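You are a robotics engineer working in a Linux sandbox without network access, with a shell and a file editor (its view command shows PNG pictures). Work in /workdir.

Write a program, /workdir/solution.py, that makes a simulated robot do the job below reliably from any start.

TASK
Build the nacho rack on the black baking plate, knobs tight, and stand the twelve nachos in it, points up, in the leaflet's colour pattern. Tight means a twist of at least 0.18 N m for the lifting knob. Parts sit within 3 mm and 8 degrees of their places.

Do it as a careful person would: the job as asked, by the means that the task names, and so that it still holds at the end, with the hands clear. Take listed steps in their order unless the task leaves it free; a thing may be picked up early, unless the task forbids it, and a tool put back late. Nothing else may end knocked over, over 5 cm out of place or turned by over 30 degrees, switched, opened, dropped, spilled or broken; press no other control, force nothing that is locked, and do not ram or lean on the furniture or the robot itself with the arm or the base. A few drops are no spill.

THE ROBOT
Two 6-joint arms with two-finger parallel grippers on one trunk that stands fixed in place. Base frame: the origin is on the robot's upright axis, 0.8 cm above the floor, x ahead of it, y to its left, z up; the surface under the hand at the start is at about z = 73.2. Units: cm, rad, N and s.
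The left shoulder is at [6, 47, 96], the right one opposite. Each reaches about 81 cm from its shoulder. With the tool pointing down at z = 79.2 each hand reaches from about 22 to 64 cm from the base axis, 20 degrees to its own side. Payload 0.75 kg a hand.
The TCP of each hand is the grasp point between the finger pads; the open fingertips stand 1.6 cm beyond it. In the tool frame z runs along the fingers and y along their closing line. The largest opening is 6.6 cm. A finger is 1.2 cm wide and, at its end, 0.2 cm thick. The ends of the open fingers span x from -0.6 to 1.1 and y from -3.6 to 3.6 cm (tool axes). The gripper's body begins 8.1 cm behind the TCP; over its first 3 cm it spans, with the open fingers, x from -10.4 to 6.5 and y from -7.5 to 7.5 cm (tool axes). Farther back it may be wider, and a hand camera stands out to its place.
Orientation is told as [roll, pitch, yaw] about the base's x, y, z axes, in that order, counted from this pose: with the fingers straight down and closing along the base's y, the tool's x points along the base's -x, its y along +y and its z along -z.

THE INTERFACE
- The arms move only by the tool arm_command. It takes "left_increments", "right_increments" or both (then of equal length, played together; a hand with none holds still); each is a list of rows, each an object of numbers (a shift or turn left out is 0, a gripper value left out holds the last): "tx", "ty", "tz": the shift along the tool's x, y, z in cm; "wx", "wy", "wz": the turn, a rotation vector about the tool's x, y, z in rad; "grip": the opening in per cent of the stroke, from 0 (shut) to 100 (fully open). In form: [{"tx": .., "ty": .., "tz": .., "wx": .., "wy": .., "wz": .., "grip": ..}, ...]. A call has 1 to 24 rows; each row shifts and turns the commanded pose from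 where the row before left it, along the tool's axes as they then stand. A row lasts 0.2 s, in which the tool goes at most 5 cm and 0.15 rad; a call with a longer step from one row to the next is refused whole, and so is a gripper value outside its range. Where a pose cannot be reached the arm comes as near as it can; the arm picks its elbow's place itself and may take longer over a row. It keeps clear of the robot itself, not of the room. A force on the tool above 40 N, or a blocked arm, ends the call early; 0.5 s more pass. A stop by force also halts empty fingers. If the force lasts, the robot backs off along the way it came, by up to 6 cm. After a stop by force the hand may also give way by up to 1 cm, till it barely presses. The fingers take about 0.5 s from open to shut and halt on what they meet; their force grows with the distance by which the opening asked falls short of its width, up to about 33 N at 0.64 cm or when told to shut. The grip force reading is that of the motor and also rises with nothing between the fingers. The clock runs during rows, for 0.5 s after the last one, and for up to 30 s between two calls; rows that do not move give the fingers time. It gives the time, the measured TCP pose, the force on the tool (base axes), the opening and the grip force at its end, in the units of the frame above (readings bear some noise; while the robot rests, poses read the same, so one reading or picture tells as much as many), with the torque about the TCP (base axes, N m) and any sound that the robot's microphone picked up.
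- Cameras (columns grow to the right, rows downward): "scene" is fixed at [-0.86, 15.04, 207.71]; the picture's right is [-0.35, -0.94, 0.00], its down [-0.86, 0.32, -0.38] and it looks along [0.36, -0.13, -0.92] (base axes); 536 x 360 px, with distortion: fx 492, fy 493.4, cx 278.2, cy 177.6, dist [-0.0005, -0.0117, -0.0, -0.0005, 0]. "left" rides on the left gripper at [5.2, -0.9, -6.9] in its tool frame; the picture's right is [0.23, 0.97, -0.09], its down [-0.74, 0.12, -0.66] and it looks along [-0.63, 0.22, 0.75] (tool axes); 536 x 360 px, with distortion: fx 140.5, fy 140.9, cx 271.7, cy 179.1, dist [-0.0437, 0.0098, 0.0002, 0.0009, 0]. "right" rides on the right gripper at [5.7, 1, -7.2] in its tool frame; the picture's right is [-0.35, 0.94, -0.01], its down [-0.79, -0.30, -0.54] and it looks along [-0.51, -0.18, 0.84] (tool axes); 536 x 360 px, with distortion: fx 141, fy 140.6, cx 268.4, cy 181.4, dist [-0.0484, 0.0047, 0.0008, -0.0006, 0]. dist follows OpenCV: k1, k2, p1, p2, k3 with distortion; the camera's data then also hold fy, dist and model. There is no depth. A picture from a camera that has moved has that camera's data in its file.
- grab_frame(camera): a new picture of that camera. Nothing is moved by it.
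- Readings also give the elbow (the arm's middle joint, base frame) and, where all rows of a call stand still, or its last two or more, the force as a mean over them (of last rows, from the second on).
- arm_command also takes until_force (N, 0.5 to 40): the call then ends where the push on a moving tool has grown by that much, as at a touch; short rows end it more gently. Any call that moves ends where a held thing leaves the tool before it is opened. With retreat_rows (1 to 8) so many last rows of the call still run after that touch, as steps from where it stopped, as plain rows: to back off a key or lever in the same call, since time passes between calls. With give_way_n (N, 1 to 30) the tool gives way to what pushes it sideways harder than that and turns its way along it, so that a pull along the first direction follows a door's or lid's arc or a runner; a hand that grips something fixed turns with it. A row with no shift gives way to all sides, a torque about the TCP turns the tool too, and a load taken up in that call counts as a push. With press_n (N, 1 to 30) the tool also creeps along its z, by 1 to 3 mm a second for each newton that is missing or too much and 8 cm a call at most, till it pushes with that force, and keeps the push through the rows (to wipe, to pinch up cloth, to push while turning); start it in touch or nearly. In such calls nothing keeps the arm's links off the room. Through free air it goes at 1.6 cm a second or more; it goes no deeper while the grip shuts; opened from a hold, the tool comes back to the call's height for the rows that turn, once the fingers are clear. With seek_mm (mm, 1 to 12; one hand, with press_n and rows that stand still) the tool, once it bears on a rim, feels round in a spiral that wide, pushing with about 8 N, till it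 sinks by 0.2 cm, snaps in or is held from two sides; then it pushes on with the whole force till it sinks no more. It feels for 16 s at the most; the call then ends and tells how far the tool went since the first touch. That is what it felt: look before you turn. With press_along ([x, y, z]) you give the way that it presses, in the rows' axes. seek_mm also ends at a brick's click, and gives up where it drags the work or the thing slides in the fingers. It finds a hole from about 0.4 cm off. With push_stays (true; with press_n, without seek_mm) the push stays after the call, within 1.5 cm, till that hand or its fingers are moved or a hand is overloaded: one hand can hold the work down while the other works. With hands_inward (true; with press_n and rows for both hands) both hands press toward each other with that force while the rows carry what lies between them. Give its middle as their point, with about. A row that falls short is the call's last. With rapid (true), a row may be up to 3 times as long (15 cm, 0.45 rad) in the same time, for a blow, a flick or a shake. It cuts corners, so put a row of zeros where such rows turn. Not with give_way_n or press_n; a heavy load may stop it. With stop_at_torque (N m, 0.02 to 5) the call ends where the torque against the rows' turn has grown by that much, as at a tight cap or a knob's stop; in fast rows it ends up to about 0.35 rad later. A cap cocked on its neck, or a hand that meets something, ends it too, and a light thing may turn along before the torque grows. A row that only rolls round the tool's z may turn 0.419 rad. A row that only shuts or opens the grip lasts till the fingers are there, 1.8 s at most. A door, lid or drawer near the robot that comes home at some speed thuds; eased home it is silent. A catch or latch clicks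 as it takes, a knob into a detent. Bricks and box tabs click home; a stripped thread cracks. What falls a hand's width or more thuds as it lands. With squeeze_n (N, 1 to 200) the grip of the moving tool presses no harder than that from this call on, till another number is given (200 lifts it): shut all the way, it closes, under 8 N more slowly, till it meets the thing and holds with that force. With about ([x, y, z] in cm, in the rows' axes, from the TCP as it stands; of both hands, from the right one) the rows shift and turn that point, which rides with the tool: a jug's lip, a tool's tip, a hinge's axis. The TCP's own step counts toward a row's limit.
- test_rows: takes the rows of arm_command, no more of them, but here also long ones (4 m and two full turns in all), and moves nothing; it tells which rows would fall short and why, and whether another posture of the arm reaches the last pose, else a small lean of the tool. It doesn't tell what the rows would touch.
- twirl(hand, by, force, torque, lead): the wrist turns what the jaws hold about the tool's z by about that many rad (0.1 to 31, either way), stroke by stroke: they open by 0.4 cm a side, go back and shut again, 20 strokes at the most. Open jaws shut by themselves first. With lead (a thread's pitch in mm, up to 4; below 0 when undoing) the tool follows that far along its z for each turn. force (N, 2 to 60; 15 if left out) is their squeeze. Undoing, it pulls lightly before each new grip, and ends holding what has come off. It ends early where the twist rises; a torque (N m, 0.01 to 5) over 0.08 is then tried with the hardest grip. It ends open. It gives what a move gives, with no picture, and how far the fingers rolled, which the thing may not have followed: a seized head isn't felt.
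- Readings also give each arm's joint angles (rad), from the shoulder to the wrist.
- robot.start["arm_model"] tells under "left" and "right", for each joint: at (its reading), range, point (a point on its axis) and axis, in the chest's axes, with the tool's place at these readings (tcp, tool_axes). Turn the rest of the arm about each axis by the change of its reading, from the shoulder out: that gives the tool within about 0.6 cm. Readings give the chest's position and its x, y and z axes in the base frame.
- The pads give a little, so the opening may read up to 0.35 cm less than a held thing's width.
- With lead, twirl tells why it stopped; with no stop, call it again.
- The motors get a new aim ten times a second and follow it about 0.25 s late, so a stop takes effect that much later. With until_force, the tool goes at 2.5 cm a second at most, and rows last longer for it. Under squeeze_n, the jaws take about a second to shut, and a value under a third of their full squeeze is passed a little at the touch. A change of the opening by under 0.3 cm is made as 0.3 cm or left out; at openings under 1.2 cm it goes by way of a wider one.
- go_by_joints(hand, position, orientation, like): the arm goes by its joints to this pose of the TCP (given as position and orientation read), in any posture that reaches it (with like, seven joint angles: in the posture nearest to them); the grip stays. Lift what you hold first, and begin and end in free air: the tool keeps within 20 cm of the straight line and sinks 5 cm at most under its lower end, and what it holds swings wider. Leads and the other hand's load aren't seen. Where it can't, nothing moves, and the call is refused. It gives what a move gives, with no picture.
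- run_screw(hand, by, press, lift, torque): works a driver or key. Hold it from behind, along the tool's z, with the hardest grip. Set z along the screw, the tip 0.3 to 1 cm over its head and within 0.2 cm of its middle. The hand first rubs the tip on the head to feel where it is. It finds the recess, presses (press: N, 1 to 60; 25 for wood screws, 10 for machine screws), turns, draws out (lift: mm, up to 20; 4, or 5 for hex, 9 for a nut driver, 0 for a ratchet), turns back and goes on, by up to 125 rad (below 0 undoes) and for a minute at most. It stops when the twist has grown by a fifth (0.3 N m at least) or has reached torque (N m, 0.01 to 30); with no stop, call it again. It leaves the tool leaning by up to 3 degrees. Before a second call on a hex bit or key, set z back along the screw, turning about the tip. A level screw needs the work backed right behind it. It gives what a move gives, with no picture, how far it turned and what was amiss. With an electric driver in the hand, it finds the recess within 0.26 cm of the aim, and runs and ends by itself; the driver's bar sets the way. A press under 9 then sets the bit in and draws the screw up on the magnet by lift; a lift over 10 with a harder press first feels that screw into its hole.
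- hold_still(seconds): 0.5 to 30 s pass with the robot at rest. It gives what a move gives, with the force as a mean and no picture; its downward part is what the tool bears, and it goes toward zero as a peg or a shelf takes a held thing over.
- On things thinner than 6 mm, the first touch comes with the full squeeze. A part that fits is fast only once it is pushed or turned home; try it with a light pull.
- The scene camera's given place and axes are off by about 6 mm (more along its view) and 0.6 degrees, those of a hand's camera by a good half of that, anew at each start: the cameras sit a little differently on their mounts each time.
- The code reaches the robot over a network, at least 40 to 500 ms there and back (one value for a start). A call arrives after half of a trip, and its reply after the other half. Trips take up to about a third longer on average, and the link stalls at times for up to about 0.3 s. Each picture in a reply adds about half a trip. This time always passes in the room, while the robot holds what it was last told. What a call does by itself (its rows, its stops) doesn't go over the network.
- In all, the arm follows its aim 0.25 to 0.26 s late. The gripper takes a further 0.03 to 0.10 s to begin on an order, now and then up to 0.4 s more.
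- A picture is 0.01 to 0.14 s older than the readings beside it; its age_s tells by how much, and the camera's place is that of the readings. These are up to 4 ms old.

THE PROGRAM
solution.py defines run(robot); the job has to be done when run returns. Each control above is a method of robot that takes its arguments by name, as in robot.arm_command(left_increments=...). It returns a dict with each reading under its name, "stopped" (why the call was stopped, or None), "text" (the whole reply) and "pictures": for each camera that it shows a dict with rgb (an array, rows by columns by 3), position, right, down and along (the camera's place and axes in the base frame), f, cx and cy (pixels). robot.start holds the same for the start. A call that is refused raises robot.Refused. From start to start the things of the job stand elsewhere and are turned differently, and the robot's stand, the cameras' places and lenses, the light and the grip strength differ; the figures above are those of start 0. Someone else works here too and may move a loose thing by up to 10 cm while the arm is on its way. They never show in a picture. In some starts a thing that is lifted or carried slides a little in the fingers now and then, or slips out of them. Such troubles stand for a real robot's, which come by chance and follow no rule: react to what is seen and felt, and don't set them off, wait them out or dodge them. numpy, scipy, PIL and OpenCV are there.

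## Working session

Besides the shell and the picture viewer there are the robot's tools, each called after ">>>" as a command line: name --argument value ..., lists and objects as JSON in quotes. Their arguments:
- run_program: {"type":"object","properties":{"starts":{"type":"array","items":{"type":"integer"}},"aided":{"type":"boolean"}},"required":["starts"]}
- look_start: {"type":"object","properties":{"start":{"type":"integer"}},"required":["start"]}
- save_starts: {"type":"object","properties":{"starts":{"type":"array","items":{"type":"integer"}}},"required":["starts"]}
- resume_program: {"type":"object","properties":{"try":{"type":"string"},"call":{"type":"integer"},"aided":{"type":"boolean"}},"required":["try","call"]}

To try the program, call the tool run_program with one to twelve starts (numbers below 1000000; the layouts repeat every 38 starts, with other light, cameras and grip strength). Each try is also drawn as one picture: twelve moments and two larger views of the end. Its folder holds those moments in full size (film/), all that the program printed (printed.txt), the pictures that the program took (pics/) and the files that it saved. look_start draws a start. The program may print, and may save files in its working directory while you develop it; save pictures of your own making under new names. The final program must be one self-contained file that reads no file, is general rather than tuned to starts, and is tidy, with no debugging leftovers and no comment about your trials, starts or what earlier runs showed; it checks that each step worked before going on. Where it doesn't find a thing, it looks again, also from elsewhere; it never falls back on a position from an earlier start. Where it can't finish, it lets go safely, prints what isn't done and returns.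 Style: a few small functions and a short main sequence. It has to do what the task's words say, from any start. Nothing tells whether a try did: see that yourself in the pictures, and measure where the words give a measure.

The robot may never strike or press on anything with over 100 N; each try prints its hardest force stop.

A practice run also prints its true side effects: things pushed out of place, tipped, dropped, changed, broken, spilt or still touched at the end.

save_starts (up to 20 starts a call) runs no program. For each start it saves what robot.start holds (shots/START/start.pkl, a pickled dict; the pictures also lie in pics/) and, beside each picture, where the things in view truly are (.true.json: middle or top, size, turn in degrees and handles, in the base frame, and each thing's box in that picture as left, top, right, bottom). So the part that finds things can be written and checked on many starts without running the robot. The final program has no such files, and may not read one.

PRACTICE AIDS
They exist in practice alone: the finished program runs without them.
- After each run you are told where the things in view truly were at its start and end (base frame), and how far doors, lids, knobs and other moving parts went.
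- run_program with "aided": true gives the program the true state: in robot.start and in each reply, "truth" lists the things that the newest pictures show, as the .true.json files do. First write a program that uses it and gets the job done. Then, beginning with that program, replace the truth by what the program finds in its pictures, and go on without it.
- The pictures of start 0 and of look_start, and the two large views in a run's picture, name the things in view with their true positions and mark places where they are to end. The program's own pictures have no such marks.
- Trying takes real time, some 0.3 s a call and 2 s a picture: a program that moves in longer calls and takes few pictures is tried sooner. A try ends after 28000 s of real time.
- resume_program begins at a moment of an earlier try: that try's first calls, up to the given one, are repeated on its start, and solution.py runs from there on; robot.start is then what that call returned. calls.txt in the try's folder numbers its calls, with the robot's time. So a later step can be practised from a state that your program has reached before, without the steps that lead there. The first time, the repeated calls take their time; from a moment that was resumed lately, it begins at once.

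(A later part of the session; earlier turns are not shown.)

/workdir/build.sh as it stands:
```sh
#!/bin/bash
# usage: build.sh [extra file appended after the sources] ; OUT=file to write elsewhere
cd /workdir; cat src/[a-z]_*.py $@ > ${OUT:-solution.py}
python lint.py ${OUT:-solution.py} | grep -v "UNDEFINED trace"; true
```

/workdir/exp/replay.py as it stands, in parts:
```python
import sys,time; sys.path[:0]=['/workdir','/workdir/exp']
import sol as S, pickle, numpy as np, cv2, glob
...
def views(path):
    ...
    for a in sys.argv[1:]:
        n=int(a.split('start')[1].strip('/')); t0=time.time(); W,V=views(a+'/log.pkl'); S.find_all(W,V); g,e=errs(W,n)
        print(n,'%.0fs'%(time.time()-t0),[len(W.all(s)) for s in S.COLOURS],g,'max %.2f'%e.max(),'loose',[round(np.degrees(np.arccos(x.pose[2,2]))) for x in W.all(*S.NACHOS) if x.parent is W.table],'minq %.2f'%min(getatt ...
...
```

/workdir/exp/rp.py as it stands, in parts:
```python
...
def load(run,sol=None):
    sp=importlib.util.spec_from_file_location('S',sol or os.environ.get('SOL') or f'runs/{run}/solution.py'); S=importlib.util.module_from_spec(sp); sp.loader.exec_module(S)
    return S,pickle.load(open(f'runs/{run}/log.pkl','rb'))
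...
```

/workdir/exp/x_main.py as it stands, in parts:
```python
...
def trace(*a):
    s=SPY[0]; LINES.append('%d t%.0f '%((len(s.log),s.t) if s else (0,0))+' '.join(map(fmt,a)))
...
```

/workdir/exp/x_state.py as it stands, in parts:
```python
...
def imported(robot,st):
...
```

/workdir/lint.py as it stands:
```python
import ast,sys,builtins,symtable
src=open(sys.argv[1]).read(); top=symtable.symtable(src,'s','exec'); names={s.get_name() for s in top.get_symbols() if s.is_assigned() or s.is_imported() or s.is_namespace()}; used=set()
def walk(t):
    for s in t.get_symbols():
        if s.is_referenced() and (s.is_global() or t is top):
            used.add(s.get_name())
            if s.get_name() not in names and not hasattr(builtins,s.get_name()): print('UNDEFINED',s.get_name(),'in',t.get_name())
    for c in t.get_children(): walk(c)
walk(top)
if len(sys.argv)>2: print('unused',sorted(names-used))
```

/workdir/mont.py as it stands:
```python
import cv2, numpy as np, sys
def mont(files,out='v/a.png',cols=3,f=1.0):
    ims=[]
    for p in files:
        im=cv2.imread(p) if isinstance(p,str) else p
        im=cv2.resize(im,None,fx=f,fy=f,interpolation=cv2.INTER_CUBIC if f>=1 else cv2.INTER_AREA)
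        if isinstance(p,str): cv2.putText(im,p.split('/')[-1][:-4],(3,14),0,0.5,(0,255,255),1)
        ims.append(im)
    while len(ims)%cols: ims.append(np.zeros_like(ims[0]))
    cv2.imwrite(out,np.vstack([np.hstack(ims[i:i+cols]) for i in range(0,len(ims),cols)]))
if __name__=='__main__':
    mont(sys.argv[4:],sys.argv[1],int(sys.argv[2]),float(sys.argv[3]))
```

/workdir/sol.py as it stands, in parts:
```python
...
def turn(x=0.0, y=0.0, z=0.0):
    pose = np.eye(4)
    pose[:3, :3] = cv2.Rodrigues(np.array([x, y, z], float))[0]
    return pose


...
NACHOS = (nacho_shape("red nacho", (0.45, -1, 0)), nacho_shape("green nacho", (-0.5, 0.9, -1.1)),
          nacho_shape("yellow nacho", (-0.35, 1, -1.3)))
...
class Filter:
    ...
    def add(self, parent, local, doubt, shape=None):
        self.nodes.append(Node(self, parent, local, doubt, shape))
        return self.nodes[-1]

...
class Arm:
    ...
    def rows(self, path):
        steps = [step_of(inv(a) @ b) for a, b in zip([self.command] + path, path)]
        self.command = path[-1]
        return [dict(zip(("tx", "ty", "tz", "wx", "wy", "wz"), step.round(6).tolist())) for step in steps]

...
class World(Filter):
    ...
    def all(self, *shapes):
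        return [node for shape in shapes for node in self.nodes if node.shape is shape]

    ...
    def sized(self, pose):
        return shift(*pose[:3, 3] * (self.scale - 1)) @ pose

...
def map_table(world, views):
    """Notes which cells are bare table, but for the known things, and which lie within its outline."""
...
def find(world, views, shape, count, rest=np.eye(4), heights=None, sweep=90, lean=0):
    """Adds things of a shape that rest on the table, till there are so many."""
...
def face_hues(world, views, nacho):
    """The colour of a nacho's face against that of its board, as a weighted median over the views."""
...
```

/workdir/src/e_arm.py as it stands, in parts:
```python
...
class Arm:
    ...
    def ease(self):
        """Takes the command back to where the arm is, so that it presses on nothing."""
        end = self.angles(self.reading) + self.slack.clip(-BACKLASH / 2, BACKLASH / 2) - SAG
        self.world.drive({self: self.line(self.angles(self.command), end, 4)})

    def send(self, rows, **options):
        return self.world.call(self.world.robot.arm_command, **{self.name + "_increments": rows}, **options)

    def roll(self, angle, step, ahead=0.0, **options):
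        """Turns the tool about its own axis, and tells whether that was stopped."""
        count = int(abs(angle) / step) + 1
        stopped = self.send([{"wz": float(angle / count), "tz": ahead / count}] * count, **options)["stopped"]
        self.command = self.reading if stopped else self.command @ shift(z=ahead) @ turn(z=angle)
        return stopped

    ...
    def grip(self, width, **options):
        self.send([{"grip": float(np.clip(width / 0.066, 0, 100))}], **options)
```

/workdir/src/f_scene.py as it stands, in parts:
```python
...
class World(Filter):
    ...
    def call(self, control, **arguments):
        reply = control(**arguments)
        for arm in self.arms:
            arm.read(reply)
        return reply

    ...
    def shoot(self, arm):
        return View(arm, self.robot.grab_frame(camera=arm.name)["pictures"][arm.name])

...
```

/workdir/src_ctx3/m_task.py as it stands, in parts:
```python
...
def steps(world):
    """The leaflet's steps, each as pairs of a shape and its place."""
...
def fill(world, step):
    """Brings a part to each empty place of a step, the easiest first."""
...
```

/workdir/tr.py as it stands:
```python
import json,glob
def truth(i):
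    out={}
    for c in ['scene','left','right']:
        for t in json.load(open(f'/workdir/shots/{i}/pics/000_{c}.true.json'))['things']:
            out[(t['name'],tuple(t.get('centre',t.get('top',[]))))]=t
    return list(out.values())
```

```bash
cd /workdir; grep -v -e "  see" -e " close " runs/017_start1/trace.txt | cut -c1-150 | grep -v '^ ' | awk '/ lower /{l=$0;next} {if(l)print l; l=""; print}' | head -130
```

```text
2 t0 CARRY knob [29.47 37.65 74.72] to [39.50 11.33 77.89] left 0.14 [-0.00 0.00 2.93] [0.00 -0.00 -1.00]
13 t541 grip 2.48
25 t557 lower 0.44 [0.05 -0.05 0.00 -0.46 -1.24 0.87] [-5.60 7.10 10.50]
27 t562 stroke False 2.59 [0.12 -0.03 0.04] [-8.60 8.90 12.90] 2.56 [-0.14 -0.08 3.39]
31 t568 knob [-0.01 -0.01 0.48 0.10 -0.07 0.00] [-0.01 0.04 0.24]
34 t576 stroke False 2.58 [0.17 0.04 0.03] [-0.10 -0.10 0.20] 2.56 [-0.28 -0.09 3.31]
37 t581 knob [-0.01 -0.01 0.38 0.08 -0.02 0.00] [-0.01 0.12 0.13]
40 t590 stroke False 2.59 [0.20 -0.03 0.04] [0.90 -1.80 -0.10] 2.56 [-0.20 -0.09 3.28]
43 t595 knob [-0.01 -0.00 0.31 -0.07 -0.16 0.00] [-0.12 0.07 0.15]
46 t602 stroke False 2.59 [0.16 0.03 0.03] [2.60 -3.70 1.50] 2.56 [-0.10 -0.02 3.17]
49 t607 knob [-0.00 -0.00 0.22 0.03 -0.06 -0.00] [-0.06 -0.07 0.16]
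52 t614 stroke False 2.59 [-0.04 -0.09 0.04] [-1.10 -0.30 0.90] 2.56 [-0.22 -0.07 3.13]
55 t619 knob [-0.00 0.00 0.11 0.14 -0.08 0.00] [-0.19 -0.09 0.09]
58 t627 stroke False 2.59 [0.15 0.13 0.05] [3.40 -3.60 -0.10] 2.56 [0.03 -0.03 3.08]
61 t632 knob [0.00 0.01 0.04 0.05 -0.18 0.00] [-0.00 -0.00 0.04]
63 t638 !! stopped in row 9 (left hand): the torque grew by the amount asked; the commanded pose is now the measured one ()
63 t638 stroke True 0.02 [-0.14 -0.07 -0.16] [-1.90 2.50 -0.60] 2.56 [0.02 -0.10 3.09]
65 t641 twist 0.020 [0.26 -0.04 -0.03] [1.40 -1.60 0.30] 2.52
66 t642 twist 0.020 [0.31 -0.10 0.13] [1.40 -0.90 -0.90] 2.52
67 t643 twist 0.024 [0.33 -0.20 0.23] [0.70 -2.10 1.20] 2.52
68 t644 twist 0.061 [0.27 -0.20 0.15] [-0.20 -2.60 1.10] 2.52
69 t645 twist 0.082 [-0.09 -0.16 0.11] [-1.80 1.50 0.30] 2.52
70 t646 twist 0.101 [0.23 -0.23 0.14] [0.90 -1.40 1.50] 2.52
71 t648 twist 0.135 [0.24 -0.16 0.05] [1.50 -2.50 3.20] 2.52
76 t654 knob [0.00 0.00 0.02 -0.04 0.10 0.00] [0.04 0.13 0.09]
79 t658 !! stopped in row 3 (left hand): the torque grew by the amount asked; the commanded pose is now the measured one ()
79 t658 stroke True -2.69 [-0.10 -0.03 -0.21] [-2.60 2.50 0.00] 2.56 [0.04 -0.00 3.03]
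81 t661 twist -2.707 [0.23 -0.13 0.07] [0.60 -1.40 0.60] 2.48
82 t662 twist -2.706 [0.27 -0.34 0.20] [0.30 -1.20 -0.10] 2.48
83 t663 twist -2.698 [-0.13 0.06 0.29] [-0.90 1.10 -0.50] 2.48
84 t664 twist -2.669 [0.35 -0.30 0.24] [0.90 -0.90 0.00] 2.48
85 t665 twist -2.642 [0.41 -0.31 0.16] [0.30 -0.90 1.30] 2.48
86 t666 twist -2.619 [0.36 -0.35 0.17] [-0.30 -1.60 1.80] 2.48
87 t667 twist -2.600 [0.28 -0.37 0.17] [0.50 -1.70 2.90] 2.48
88 t668 twist -2.575 [0.29 -0.39 0.15] [0.00 -0.50 1.20] 2.48
89 t670 twist -2.562 [0.29 -0.37 0.19] [0.50 0.20 2.10] 2.48
90 t670 twist -2.536 [0.30 -0.24 0.16] [1.30 -1.80 1.40] 2.48
91 t672 twist -2.522 [-0.16 -0.18 0.16] [-2.00 1.10 3.40] 2.48
92 t673 twist -2.499 [0.25 -0.35 0.22] [0.50 -1.60 1.60] 2.48
93 t674 twist -2.482 [0.27 -0.25 0.21] [-0.30 -1.10 1.70] 2.52
94 t675 twist -2.465 [0.24 -0.24 0.17] [0.90 -0.10 2.70] 2.52
95 t676 twist -2.440 [0.27 -0.29 0.21] [0.80 -1.10 1.40] 2.52
96 t677 twist -2.422 [0.26 -0.29 0.21] [0.20 -1.70 2.90] 2.52
97 t678 twist -2.401 [0.26 -0.28 0.17] [1.20 -0.30 2.40] 2.52
98 t679 twist -2.381 [0.30 -0.28 0.20] [-0.30 -1.30 1.20] 2.52
99 t680 twist -2.357 [0.24 -0.19 0.19] [-0.30 -0.10 3.00] 2.52
100 t681 twist -2.342 [0.20 -0.32 0.19] [0.50 -2.10 2.30] 2.52
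101 t682 twist -2.326 [0.02 -0.33 0.22] [0.50 0.70 1.60] 2.52
102 t683 twist -2.307 [0.24 -0.25 0.21] [0.70 -1.40 1.90] 2.52
103 t684 twist -2.296 [-0.14 -0.20 0.28] [-1.90 1.80 0.10] 2.52
104 t686 twist -2.266 [-0.07 -0.47 0.28] [-2.80 1.20 0.00] 2.52
105 t687 twist -2.264 [-0.04 -0.21 0.43] [-1.50 0.80 -0.30] 2.52
109 t691 left 0.03 [-0.02 0.02 0.01 -0.03 -0.02 0.00]
109 t691 CARRY knob [59.34 -39.38 74.72] to [42.85 -8.39 77.89] right 0.14 [-0.00 0.00 2.93] [0.00 0.00 -1.00]
120 t711 grip 2.48
133 t728 lower 0.47 [-0.02 -0.00 -0.00 -0.06 -2.03 0.02] [0.90 -1.60 12.50]
135 t732 stroke False 2.59 [0.07 -0.04 0.05] [-7.30 -7.50 9.00] 2.52 [-0.05 -0.03 3.35]
139 t738 knob [-0.00 -0.00 0.50 0.02 -0.05 0.00] [-0.03 0.06 0.12]
141 t745 stroke False 2.59 [0.05 0.12 0.02] [-3.50 -3.10 0.50] 2.56 [-0.03 -0.00 3.34]
144 t750 knob [-0.01 -0.02 0.42 0.11 -0.12 -0.00] [-0.09 -0.06 0.10]
146 t756 stroke False 2.59 [-0.12 0.26 0.01] [1.40 3.10 7.20] 2.56 [0.09 0.05 3.17]
149 t761 knob [-0.00 0.00 0.32 -0.06 0.01 0.00] [-0.07 -0.08 0.17]
152 t768 stroke False 2.58 [0.04 0.19 0.05] [-2.70 -2.60 2.30] 2.56 [-0.27 -0.03 2.89]
155 t773 knob [0.00 -0.00 0.25 -0.02 0.02 0.00] [-0.11 0.05 0.47]
158 t780 stroke False 2.59 [0.10 0.05 0.02] [-2.90 -4.50 -0.20] 2.56 [-0.29 0.08 2.78]
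161 t785 knob [0.00 -0.01 0.15 -0.04 0.12 -0.00] [-0.16 -0.07 0.34]
164 t794 stroke False 2.58 [0.06 0.12 0.03] [3.00 2.50 0.10] 2.56 [-0.06 0.08 2.76]
167 t799 knob [-0.00 -0.00 0.10 -0.04 -0.07 0.00] [-0.11 -0.05 0.42]
170 t805 !! stopped in row 10 (right hand): the torque grew by the amount asked; the commanded pose is now the measured one ()
170 t805 stroke True 0.31 [0.11 -0.10 -0.24] [-1.60 -1.50 -0.50] 2.56 [-0.20 0.09 2.82]
172 t808 twist 0.303 [0.19 0.11 -0.02] [-0.50 -0.40 0.00] 2.48
173 t809 twist 0.305 [0.48 0.26 0.14] [-2.00 -3.30 -0.20] 2.48
174 t810 twist 0.308 [0.32 -0.12 0.26] [-5.20 -6.70 -0.90] 2.48
175 t811 twist 0.353 [0.51 0.20 0.05] [-2.70 -3.40 2.60] 2.48
176 t812 twist 0.370 [0.10 0.39 0.07] [2.10 1.60 4.60] 2.48
177 t813 twist 0.391 [0.52 0.23 0.10] [-3.90 -4.50 1.50] 2.48
178 t814 twist 0.407 [0.07 0.38 0.08] [2.20 1.40 4.70] 2.48
183 t820 knob [-0.00 -0.00 0.04 0.03 -0.10 -0.00] [-0.15 0.01 0.41]
186 t824 !! stopped in row 2 (right hand): the torque grew by the amount asked; the commanded pose is now the measured one ()
186 t824 stroke True -2.79 [-0.11 0.06 -0.25] [3.80 4.70 1.10] 2.56 [0.01 0.03 2.66]
188 t827 twist -2.803 [0.10 -0.08 0.02] [-1.20 -0.90 0.10] 2.48
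189 t828 twist -2.803 [0.22 0.28 0.16] [3.30 1.60 -0.20] 2.48
190 t829 twist -2.802 [0.20 -0.01 0.29] [-0.70 -1.30 -0.30] 2.48
191 t830 twist -2.785 [0.08 0.30 0.34] [3.60 2.60 -0.20] 2.48
195 t834 left 0.01 [-0.01 -0.00 0.00 0.01 -0.02 -0.01]
195 t834 CARRY red nacho [46.54 20.63 75.30] to [45.26 7.97 76.16] left 0.20 [-0.00 0.00 3.23] [0.00 0.00 -1.00]
208 t857 grip 0.14
217 t869 OFFSET (0 0.30)
220 t872 lower 0.84 [-0.12 0.13 0.00 0.54 -0.23 0.42] [-0.10 -2.20 7.60]
221 t876 !! stopped in row 3 (left hand): it sank and bears again, or is held from two sides; the commanded pose is now the measured one ()
221 t876 seek stopped in row 3 (left hand): it sank and bears again, or is held from two sides; the commanded pose is now the measured one [0.20 0.40 
224 t879 lower -0.03 [-0.06 0.05 0.00 0.52 -0.23 0.10] [-6.10 5.70 1.40]
228 t883 left 0.00 [-0.00 0.00 0.00 0.00 0.00 0.00]
228 t883 CARRY green nacho [49.61 28.48 75.32] to [46.18 2.02 76.16] left 0.44 [0.09 0.00 3.35] [0.17 0.00 -0.98]
238 t896 grip 0.11
245 t907 OFFSET (0 -0.30)
255 t918 lower 0.07 [0.09 -0.13 0.00 1.01 -1.46 -0.03] [-0.70 3.40 7.60]
259 t922 left 0.00 [-0.00 0.00 0.00 0.00 0.00 -0.00]
259 t922 CARRY yellow nacho [56.02 -20.12 75.24] to [47.07 -3.98 76.16] right 0.44 [-0.09 0.00 3.35] [-0.17 0.00 -0.98]
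270 t941 grip 0.14
279 t953 OFFSET (0.45 0)
284 t958 lower 0.87 [0.08 -0.04 -0.00 1.34 0.72 0.43] [-2.30 -2.20 7.10]
285 t971 !! stopped in row 3 (right hand): it sank and bears again, or is held from two sides; the commanded pose is now the measured one ()
285 t971 seek stopped in row 3 (right hand): it sank and bears again, or is held from two sides; the commanded pose is now the measured one [1.00 0.80
286 t971 lower -0.04 [-0.16 0.04 -0.00 1.00 -0.69 -1.77] [1.00 0.80 5.40]
290 t976 left 0.00 [-0.00 -0.00 -0.00 0.00 0.00 -0.00]
290 t976 CARRY yellow nacho [54.63 21.86 75.26] to [41.35 7.36 76.17] left 0.21 [-0.00 0.00 3.23] [0.00 0.00 -1.00]
301 t995 grip 0.14
311 t1008 OFFSET (-0.40 0.25)
316 t1013 lower 0.87 [-0.10 0.04 -0.00 0.78 -0.93 0.39] [-4.10 1.70 7.20]
317 t1027 !! stopped in row 3 (left hand): it sank and bears again, or is held from two sides; the commanded pose is now the measured one ()
317 t1027 seek stopped in row 3 (left hand): it sank and bears again, or is held from two sides; the commanded pose is now the measured one [-0.80 0.3
318 t1027 lower -0.12 [0.07 -0.08 -0.00 0.48 -0.22 0.36] [-0.80 0.30 5.60]
322 t1032 left 0.00 [-0.00 0.00 0.00 0.00 0.00 -0.00]
322 t1032 CARRY green nacho [56.47 -27.42 75.25] to [43.18 -4.52 76.17] right 0.26 [0.00 -0.00 3.23] [-0.00 0.00 -1.00]
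334 t1051 grip 0.11
342 t1062 OFFSET (0 0.45)
347 t1068 lower 0.90 [0.01 -0.21 0.00 -0.49 -0.33 -0.25] [-0.20 -0.40 10.30]
348 t1078 !! stopped in row 3 (right hand): it sank and bears again, or is held from two sides; the commanded pose is now the measured one ()
348 t1078 seek stopped in row 3 (right hand): it sank and bears again, or is held from two sides; the commanded pose is now the measured one [-1.50 -1
349 t1078 lower -0.63 [0.63 -1.12 0.05 -0.95 -2.88 -0.79] [-1.50 -1.80 1.00]
353 t1083 left 0.00 [0.00 0.00 0.00 0.00 0.00 -0.00]
353 t1083 CARRY red nacho [50.61 21.25 75.29] to [42.29 1.46 76.17] left 0.33 [0.09 0.00 3.35] [0.17 0.00 -0.98]
363 t1100 grip 0.14
375 t1116 OFFSET (0 0)
382 t1123 lower 0.04 [-0.06 0.02 -0.00 0.50 -0.67 0.02] [1.20 -0.70 2.20]
386 t1128 left 0.00 [0.00 0.00 0.00 0.00 0.00 0.00]
```

```bash
cd /workdir
python - <<'E'
import sys; sys.path[:0]=['exp']
from rp import *
S,D=load('017_start1'); last=None
for i,(n,kw,r) in enumerate(D['log'][:200]):
    T=r.get('truth') or []
    k=[t for t in T if 'knob' in t['name']]; p=[(t['centre'],t['yaw']) for t in T if 'plate' in t['name']]
    s=str(([{a:b for a,b in t.items() if a not in('box',)} for t in k],p))
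    if s!=last: print(i+1,n,s[:420])
    last=s
print(D['log'][220][2]['text'][-500:])
E
```

```text
1 grab_frame ([], [([41.3, 1.5, 77.0], -80.0)])
24 arm_command ([], [([41.3, 1.6, 77.0], -80.0)])
33 arm_command ([], [([41.3, 1.5, 77.0], -80.0)])
34 arm_command ([], [([41.2, 1.6, 77.0], -79.0)])
40 arm_command ([], [([41.1, 1.6, 77.0], -79.0)])
46 arm_command ([], [([41.0, 1.7, 77.0], -79.0)])
52 arm_command ([], [([41.0, 1.7, 77.0], -78.0)])
63 arm_command ([], [([40.9, 1.7, 77.0], -78.0)])
141 arm_command ([], [([40.9, 1.7, 77.0], -79.0)])
152 arm_command ([], [([40.8, 1.6, 77.0], -79.0)])
158 arm_command ([], [([40.7, 1.5, 77.0], -80.0)])
170 arm_command ([], [([40.5, 1.4, 77.0], -81.0)])
174 arm_command ([], [([40.5, 1.3, 77.0], -81.0)])

right_width: 4.39
right_gripper_force: 0.1
right_joint angles: [0.356, -0.147, 0.0, 2.044, 0.049, 1.225, -0.689]
right_elbow: [7.39, -46.49, 126.51]
left joints allow a turn about the tool's z of: [2.269, -3.665]
the left tool went since the first touch: [-0.08, -0.16, -0.55]
chest position: [0.0, 0.0, 96.01]
chest axes: [[1.0, 0.0, 0.0], [0.0, 1.0, 0.0], [0.0, 0.0, 1.0]]
stopped in row 3 (left hand): it sank and bears again, or is held from two sides; the commanded pose is now the measured one
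```

```bash
cd /workdir && cat > exp/x_res.py <<'E'
def job(robot):
    global twist
    W=imported(robot,STATE); N=[0]
    def tw(arm):
        N[0]+=1
        arm.ease(); arm.grip(3.8); arm.roll(-2-arm.rolled,.41)
        if N[0]==2:
            for tq in (0.25,0.25):
                r=W.call(robot.twirl,hand=arm.name,by=3,torque=tq,lead=1); arm.command=arm.reading
                trace('TWIRL',[l for l in r['text'].split('\n') if not l.startswith(('left_','right_','chest'))],arm.rolled)
        arm.grip(0,squeeze_n=200)
        for k in range(50 if N[0]==1 else 10):
            r=arm.send([{'wz':.03}]*(2 if k<25 else 4)+[{}]*2)
            trace("twist", "%.3f" % arm.rolled, arm.moment, arm.force, arm.width)
            if k%2==0: W.shoot(arm)
            if arm.rolled>2.9: break
        arm.command=arm.reading
        return True
    twist=tw
    for step in list(steps(W))[2:3]: fill(W,step)
E
./build.sh exp/x_main.py exp/x_state.py /tmp/state.py exp/x_res.py
```

```text
(no output)
```

>>> resume_program --try "012_start1" --call 370 --aided true

```text
start 1: the program ran to its end; ended at 756 s after 147 calls; force stops 0; side effects: none; picture: runs/018_start1/film.png
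truly, at the start (base frame, cm): baking plate middle [54.6, -0.2, 77.0], turned -81.0 degrees; slotted rail middle [28.5, 16.4, 75.6], turned -85.0 degrees; slotted rail middle [33.8, -11.1, 75.6], turned -97.0 degrees; slotted rail middle [36.2, 14.3, 75.6], turned 100.0 degrees; slotted rail middle [40.3, -9.9, 75.6], turned 82.0 degrees; clamp bar middle [41.1, 44.8, 75.2], turned -3.0 degrees; clamp bar middle [42.0, -27.7, 75.2], turned -75.0 degrees; spinach nacho middle [56.7, -27.1, 77.6], turned -87.0 degrees; spinach nacho middle [60.8, -26.8, 77.6], turned -87.0 degrees; spinach nacho middle [49.5, 28.7, 77.6], turned 98.0 degrees; spinach nacho middle [64.9, -26.6, 77.6], turned 93.0 degrees; beetroot nacho middle [50.5, 21.4, 77.6], turned 98.0 degrees; beetroot nacho middle [45.5, 28.1, 77.6], turned -82.0 degrees; beetroot nacho middle [46.5, 20.8, 77.6], turned 99.0 degrees; beetroot nacho middle [53.5, 29.3, 77.6], turned 99.0 degrees; corn nacho middle [64.4, -19.2, 77.6], turned 94.0 degrees
truly, at the end (base frame, cm): baking plate middle [41.1, -0.4, 77.0], turned -79.0 degrees; slotted rail middle [35.4, -1.6, 76.4], turned -79.0 degrees; slotted rail middle [39.2, -0.8, 76.4], turned -78.0 degrees; slotted rail middle [42.9, -0.1, 76.4], turned 101.0 degrees; slotted rail middle [46.7, 0.7, 76.4], turned 101.0 degrees; clamp bar middle [39.1, 9.5, 77.6], turned -79.0 degrees; clamp bar middle [43.1, -10.2, 77.6], turned -79.0 degrees; spinach nacho middle [56.7, -27.1, 77.6], turned -87.0 degrees; spinach nacho middle [60.8, -26.8, 77.6], turned -87.0 degrees; spinach nacho middle [49.5, 28.7, 77.6], turned 98.0 degrees; spinach nacho middle [64.9, -26.6, 77.6], turned 93.0 degrees; beetroot nacho middle [50.5, 21.4, 77.6], turned 98.0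 degrees; beetroot nacho middle [45.5, 28.1, 77.6], turned -82.0 degrees; beetroot nacho middle [46.5, 20.8, 77.6], turned 99.0 degrees; beetroot nacho middle [53.5, 29.3, 77.6], turned 99.0 degrees; corn nacho middle [64.4, -19.2, 77.6], turned 94.0 degrees
EXC Trouble('the knob is not where it was')
calls 147 t 756 cpu 9
```

```bash
cd /workdir; grep -e twist -e TWIRL -e '!!' -e CARRY -e Troub runs/018_start1/trace.txt | tr -d '[]' | awk '/twist/{printf "%s:%s/%s/%s  ", $1,$4,$7,$11; next} {print ""; print}' | cut -c1-1800
```

```text
2 t0 CARRY knob 29.47 37.65 74.72 to 39.50 11.33 77.89 left 0.14 -0.00 0.00 2.93 0.00 -0.00 -1.00

24 t558 !! stopped in row 3 (left hand): it sank and bears again, or is held from two sides; the commanded pose is now the measured one ()

64 t639 !! stopped in row 9 (left hand): the torque grew by the amount asked; the commanded pose is now the measured one ()
69:-1.943/0.02/2.52  71:-1.902/0.17/2.52  72:-1.862/0.35/2.52  74:-1.810/0.35/2.52  75:-1.749/0.41/2.52  77:-1.694/0.41/2.52  78:-1.635/0.46/2.52  80:-1.576/0.46/2.52  81:-1.520/0.47/2.52  83:-1.463/0.49/2.52  84:-1.404/0.50/2.52  86:-1.347/0.54/2.52  87:-1.285/0.56/2.52  89:-1.229/0.62/2.52  90:-1.171/0.64/2.52  92:-1.117/0.61/2.52  93:-1.054/0.67/2.52  95:-0.987/0.55/2.52  96:-0.924/0.53/2.52  98:-0.850/0.36/2.52  99:-0.796/0.44/2.52  101:-0.747/0.57/2.52  102:-0.689/0.57/2.52  104:-0.628/0.59/2.52  105:-0.562/0.54/2.52  107:-0.443/0.48/2.52  108:-0.325/0.53/2.48  110:-0.208/0.55/2.48  111:-0.064/0.44/2.48  113:0.060/0.39/2.52  114:0.159/0.48/2.48  116:0.285/0.48/2.48  117:0.415/0.42/2.48  119:0.526/0.53/2.48  120:0.647/0.52/2.48  122:0.758/0.56/2.48  123:0.857/0.69/2.45  125:1.006/0.49/2.38  126:1.164/0.06/2.23  128:1.301/-0.08/2.05  
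129 t730 !! stopped in row 6 (left hand): the held thing left the tool; the commanded pose is now the measured one ()
129:1.411/0.03/0.00  131:1.528/-0.01/0.00  132:1.645/0.04/0.00  134:1.765/-0.02/0.00  135:1.891/-0.02/0.00  137:2.009/0.00/0.00  138:2.131/-0.01/0.00  140:2.244/0.03/0.00  141:2.369/0.03/0.00  143:2.491/0.00/0.00  
    raise Trouble(f"the {thing.shape.name} is not where it was")

<run_path>.Trouble: the knob is not where it was
```

```bash
cd /workdir && python - <<'E'
import sys; sys.path[:0]=['exp']
from rp import *
S,D=load('018_start1'); last=None; o=[]
for i,(n,kw,r) in enumerate(D['log'][:200]):
    T=r.get('truth') or []
    s=str([(t['centre'][:2],t['yaw']) for t in T if 'plate' in t['name']])
    if s!=last: o.append('%d%s'%(i+1,s))
    last=s
print(' '.join(o))
E
grep -e "stroke" -e " knob " -e " lower " runs/018_start1/trace.txt | cut -c1-130 | head -24;  F=1.5 C=4 RAW=1 python exp/rp.py 018_start1 70 76 82 88 94 100 106 112
```

```text
1[([41.3, 1.5], -80.0)] 36[([41.2, 1.5], -80.0)] 42[([41.1, 1.6], -79.0)] 48[([41.1, 1.7], -79.0)] 54[([41.0, 1.7], -79.0)] 77[([41.1, 1.8], -79.0)] 90[([41.1, 1.8], -80.0)] 95[([41.1, 1.9], -80.0)] 96[([41.2, 1.9], -80.0)] 108[([41.2, 1.9], -81.0)] 116[([41.3, 1.9], -81.0)] 123[([41.4, 1.9], -82.0)] 125[([41.3, 1.8], -82.0)] 126[([41.1, 1.6], -81.0)] 128[([41.0, 1.4], -80.0)] 129[([40.8, 1.0], -78.0)] 145[([41.1, -0.4], -79.0)]
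2 t0 CARRY knob [29.47 37.65 74.72] to [39.50 11.33 77.89] left 0.14 [-0.00 0.00 2.93] [0.00 -0.00 -1.00]
5 t531   see knob (38 0.63 0.90 1.33)
8 t534   see knob (41 0.68 0.93 11.77)
16 t547   see knob (29 0.48 0.66 2.39)
19 t549   see knob (30 0.50 0.52 1.05)
20 t551 lower 1.54 [-0.02 0.03 -0.00 -0.33 -0.99 0.75] [-1.70 0.80 1.20]
21 t552 lower 1.38 [-0.09 0.08 -0.00 -0.19 -0.87 0.74] [0.50 0.50 2.00]
22 t553 lower 1.06 [-0.07 0.09 -0.00 -0.20 -0.87 0.72] [-0.80 0.40 2.90]
23 t554 lower 1.05 [-0.09 0.07 -0.00 -0.24 -0.71 0.66] [-0.30 0.50 10.80]
25 t558   see knob (30 0.50 0.43 1.04)
25 t558 lower 0.51 [0.02 -0.04 0.00 -0.57 -1.34 0.74] [-2.50 3.50 0.50]
26 t560 lower 0.49 [0.05 -0.01 0.00 -0.46 -1.39 0.74] [-2.00 3.40 3.80]
27 t561 lower 0.49 [0.04 -0.00 0.00 -0.40 -1.30 0.73] [-6.90 7.00 11.10]
29 t565 stroke False 2.59 [0.06 -0.08 0.04] [-10.00 11.10 13.10] 2.56 [-0.09 -0.09 3.30]
33 t571   see knob (41 0.68 0.85 6.49)
33 t571 knob [-0.01 -0.01 0.49 0.24 -0.02 0.01] [0.01 0.14 0.18]
36 t579 stroke False 2.59 [0.20 0.02 0.03] [1.60 -2.20 0.50] 2.56 [-0.09 -0.06 3.28]
39 t584   see knob (43 0.70 0.85 4.80)
39 t584 knob [-0.01 -0.00 0.40 0.06 0.01 -0.00] [-0.13 -0.03 0.20]
42 t592 stroke False 2.59 [0.10 0.00 0.07] [0.60 -2.20 0.80] 2.56 [-0.21 -0.05 3.12]
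45 t597   see knob (42 0.70 0.80 4.86)
45 t597 knob [-0.01 -0.01 0.32 0.01 -0.15 0.00] [-0.01 0.02 0.21]
48 t605 stroke False 2.59 [0.19 -0.09 0.00] [-1.20 -0.30 -0.10] 2.56 [-0.25 -0.07 3.10]
51 t610   see knob (44 0.72 0.77 5.02)
```

View /workdir/v/a.png

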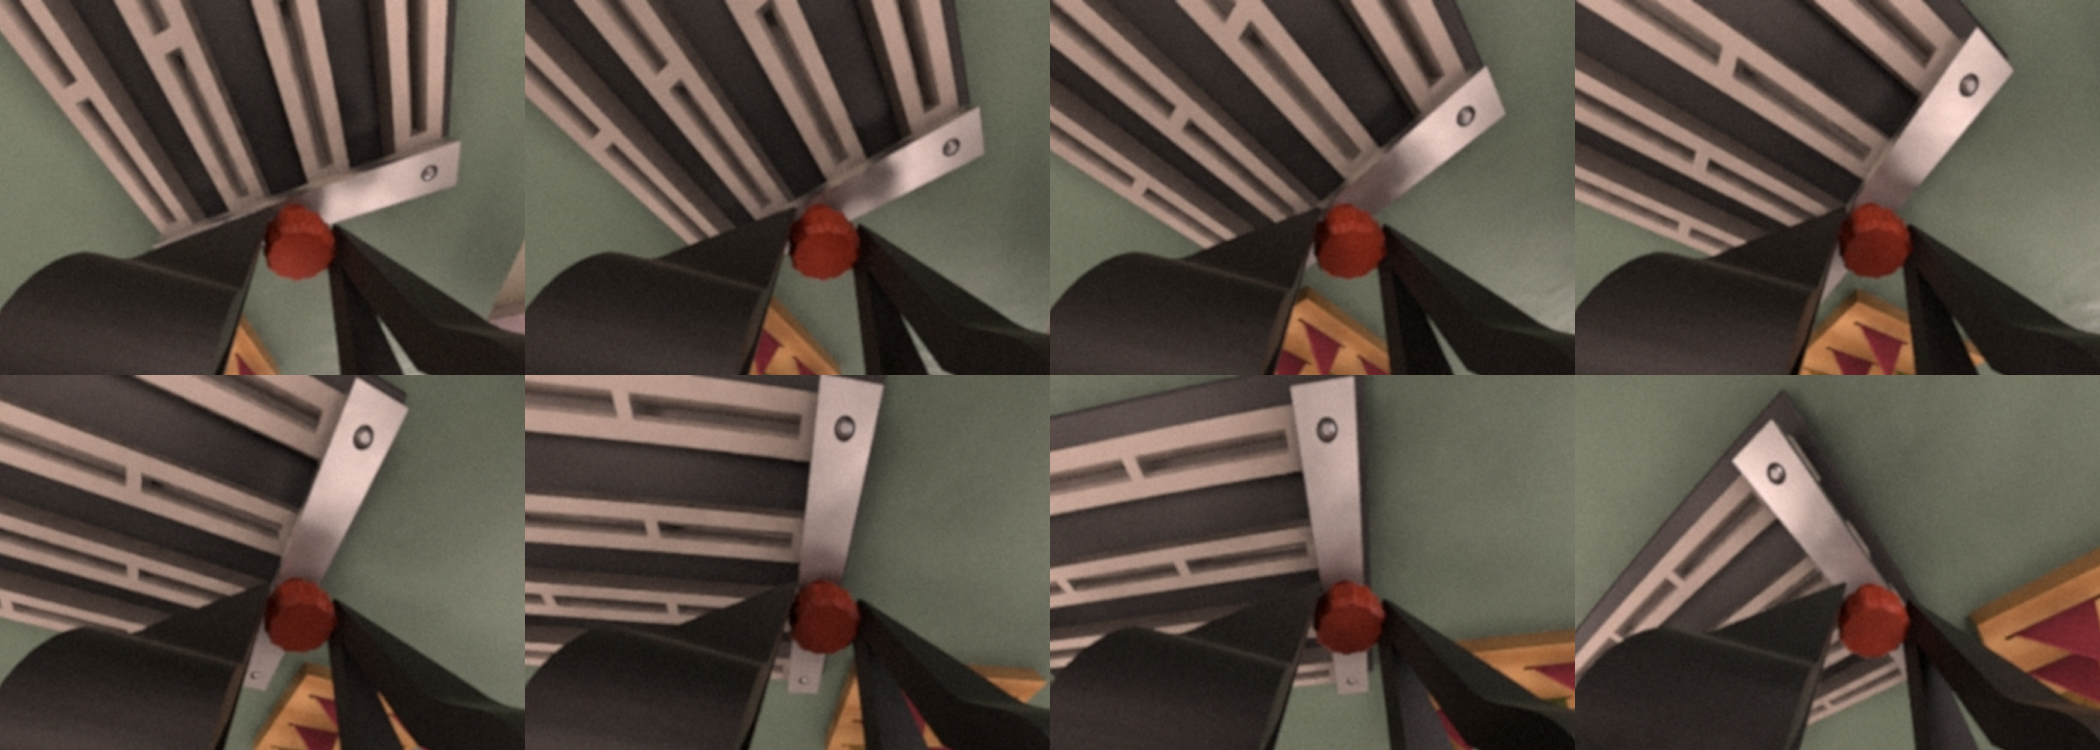

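```bash
cd /workdir
OUT=sol.py ./build.sh; cat > /tmp/h.py <<'E'
import sys; sys.path[:0]=['/workdir/exp']
from replay import *
for a in sys.argv[1:]:
    W,V=views(a+'/log.pkl'); S.map_table(W,V); S.find(W,V,S.PLATE,1,rest=S.turn(z=-90*S.DEG)); S.find(W,V,S.BOARD,2)
    for b in W.all(S.BOARD):
        ns=[W.add(b,W.sized(s),S.IN_SLOT,S.NACHOS[0]) for s in S.BOARD_SLOTS]
        for n in ns:
            r,bl,l=S.face_hues(W,V,n); c=0 if r+bl>.3 else 3 if bl+.4*l>-.1 else 1 if r<-.17 else 2
            print(c,r,bl,l)
E
L=(runs/006_start* runs/007_start{1,2}); (python /tmp/h.py ${L[@]:0:7} > /tmp/h1 & python /tmp/h.py ${L[@]:7} > /tmp/h2; wait); cat /tmp/h1 /tmp/h2 > /tmp/hh; python - <<'E'
import numpy as np
np.set_printoptions(precision=2,suppress=True)
d=np.loadtxt('/tmp/hh')
for c in range(4): x=d[d[:,0]==c,1:]; print(c,len(x),x.mean(0),x.std(0),x.min(0),x.max(0))
E
```

```text
0 53 [ 0.51  0.4  -0.56] [0.06 0.1  0.1 ] [ 0.38  0.18 -0.77] [ 0.68  0.6  -0.29]
1 52 [-0.33 -0.22 -0.61] [0.03 0.05 0.1 ] [-0.42 -0.4  -0.85] [-0.25 -0.12 -0.37]
2 56 [-0.02 -0.21 -0.32] [0.05 0.06 0.11] [-0.12 -0.35 -0.55] [ 0.16 -0.08 -0.06]
3 7 [-0.03  0.03  0.02] [0.01 0.01 0.04] [-0.05  0.02 -0.02] [-0.02  0.04  0.1 ]
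```

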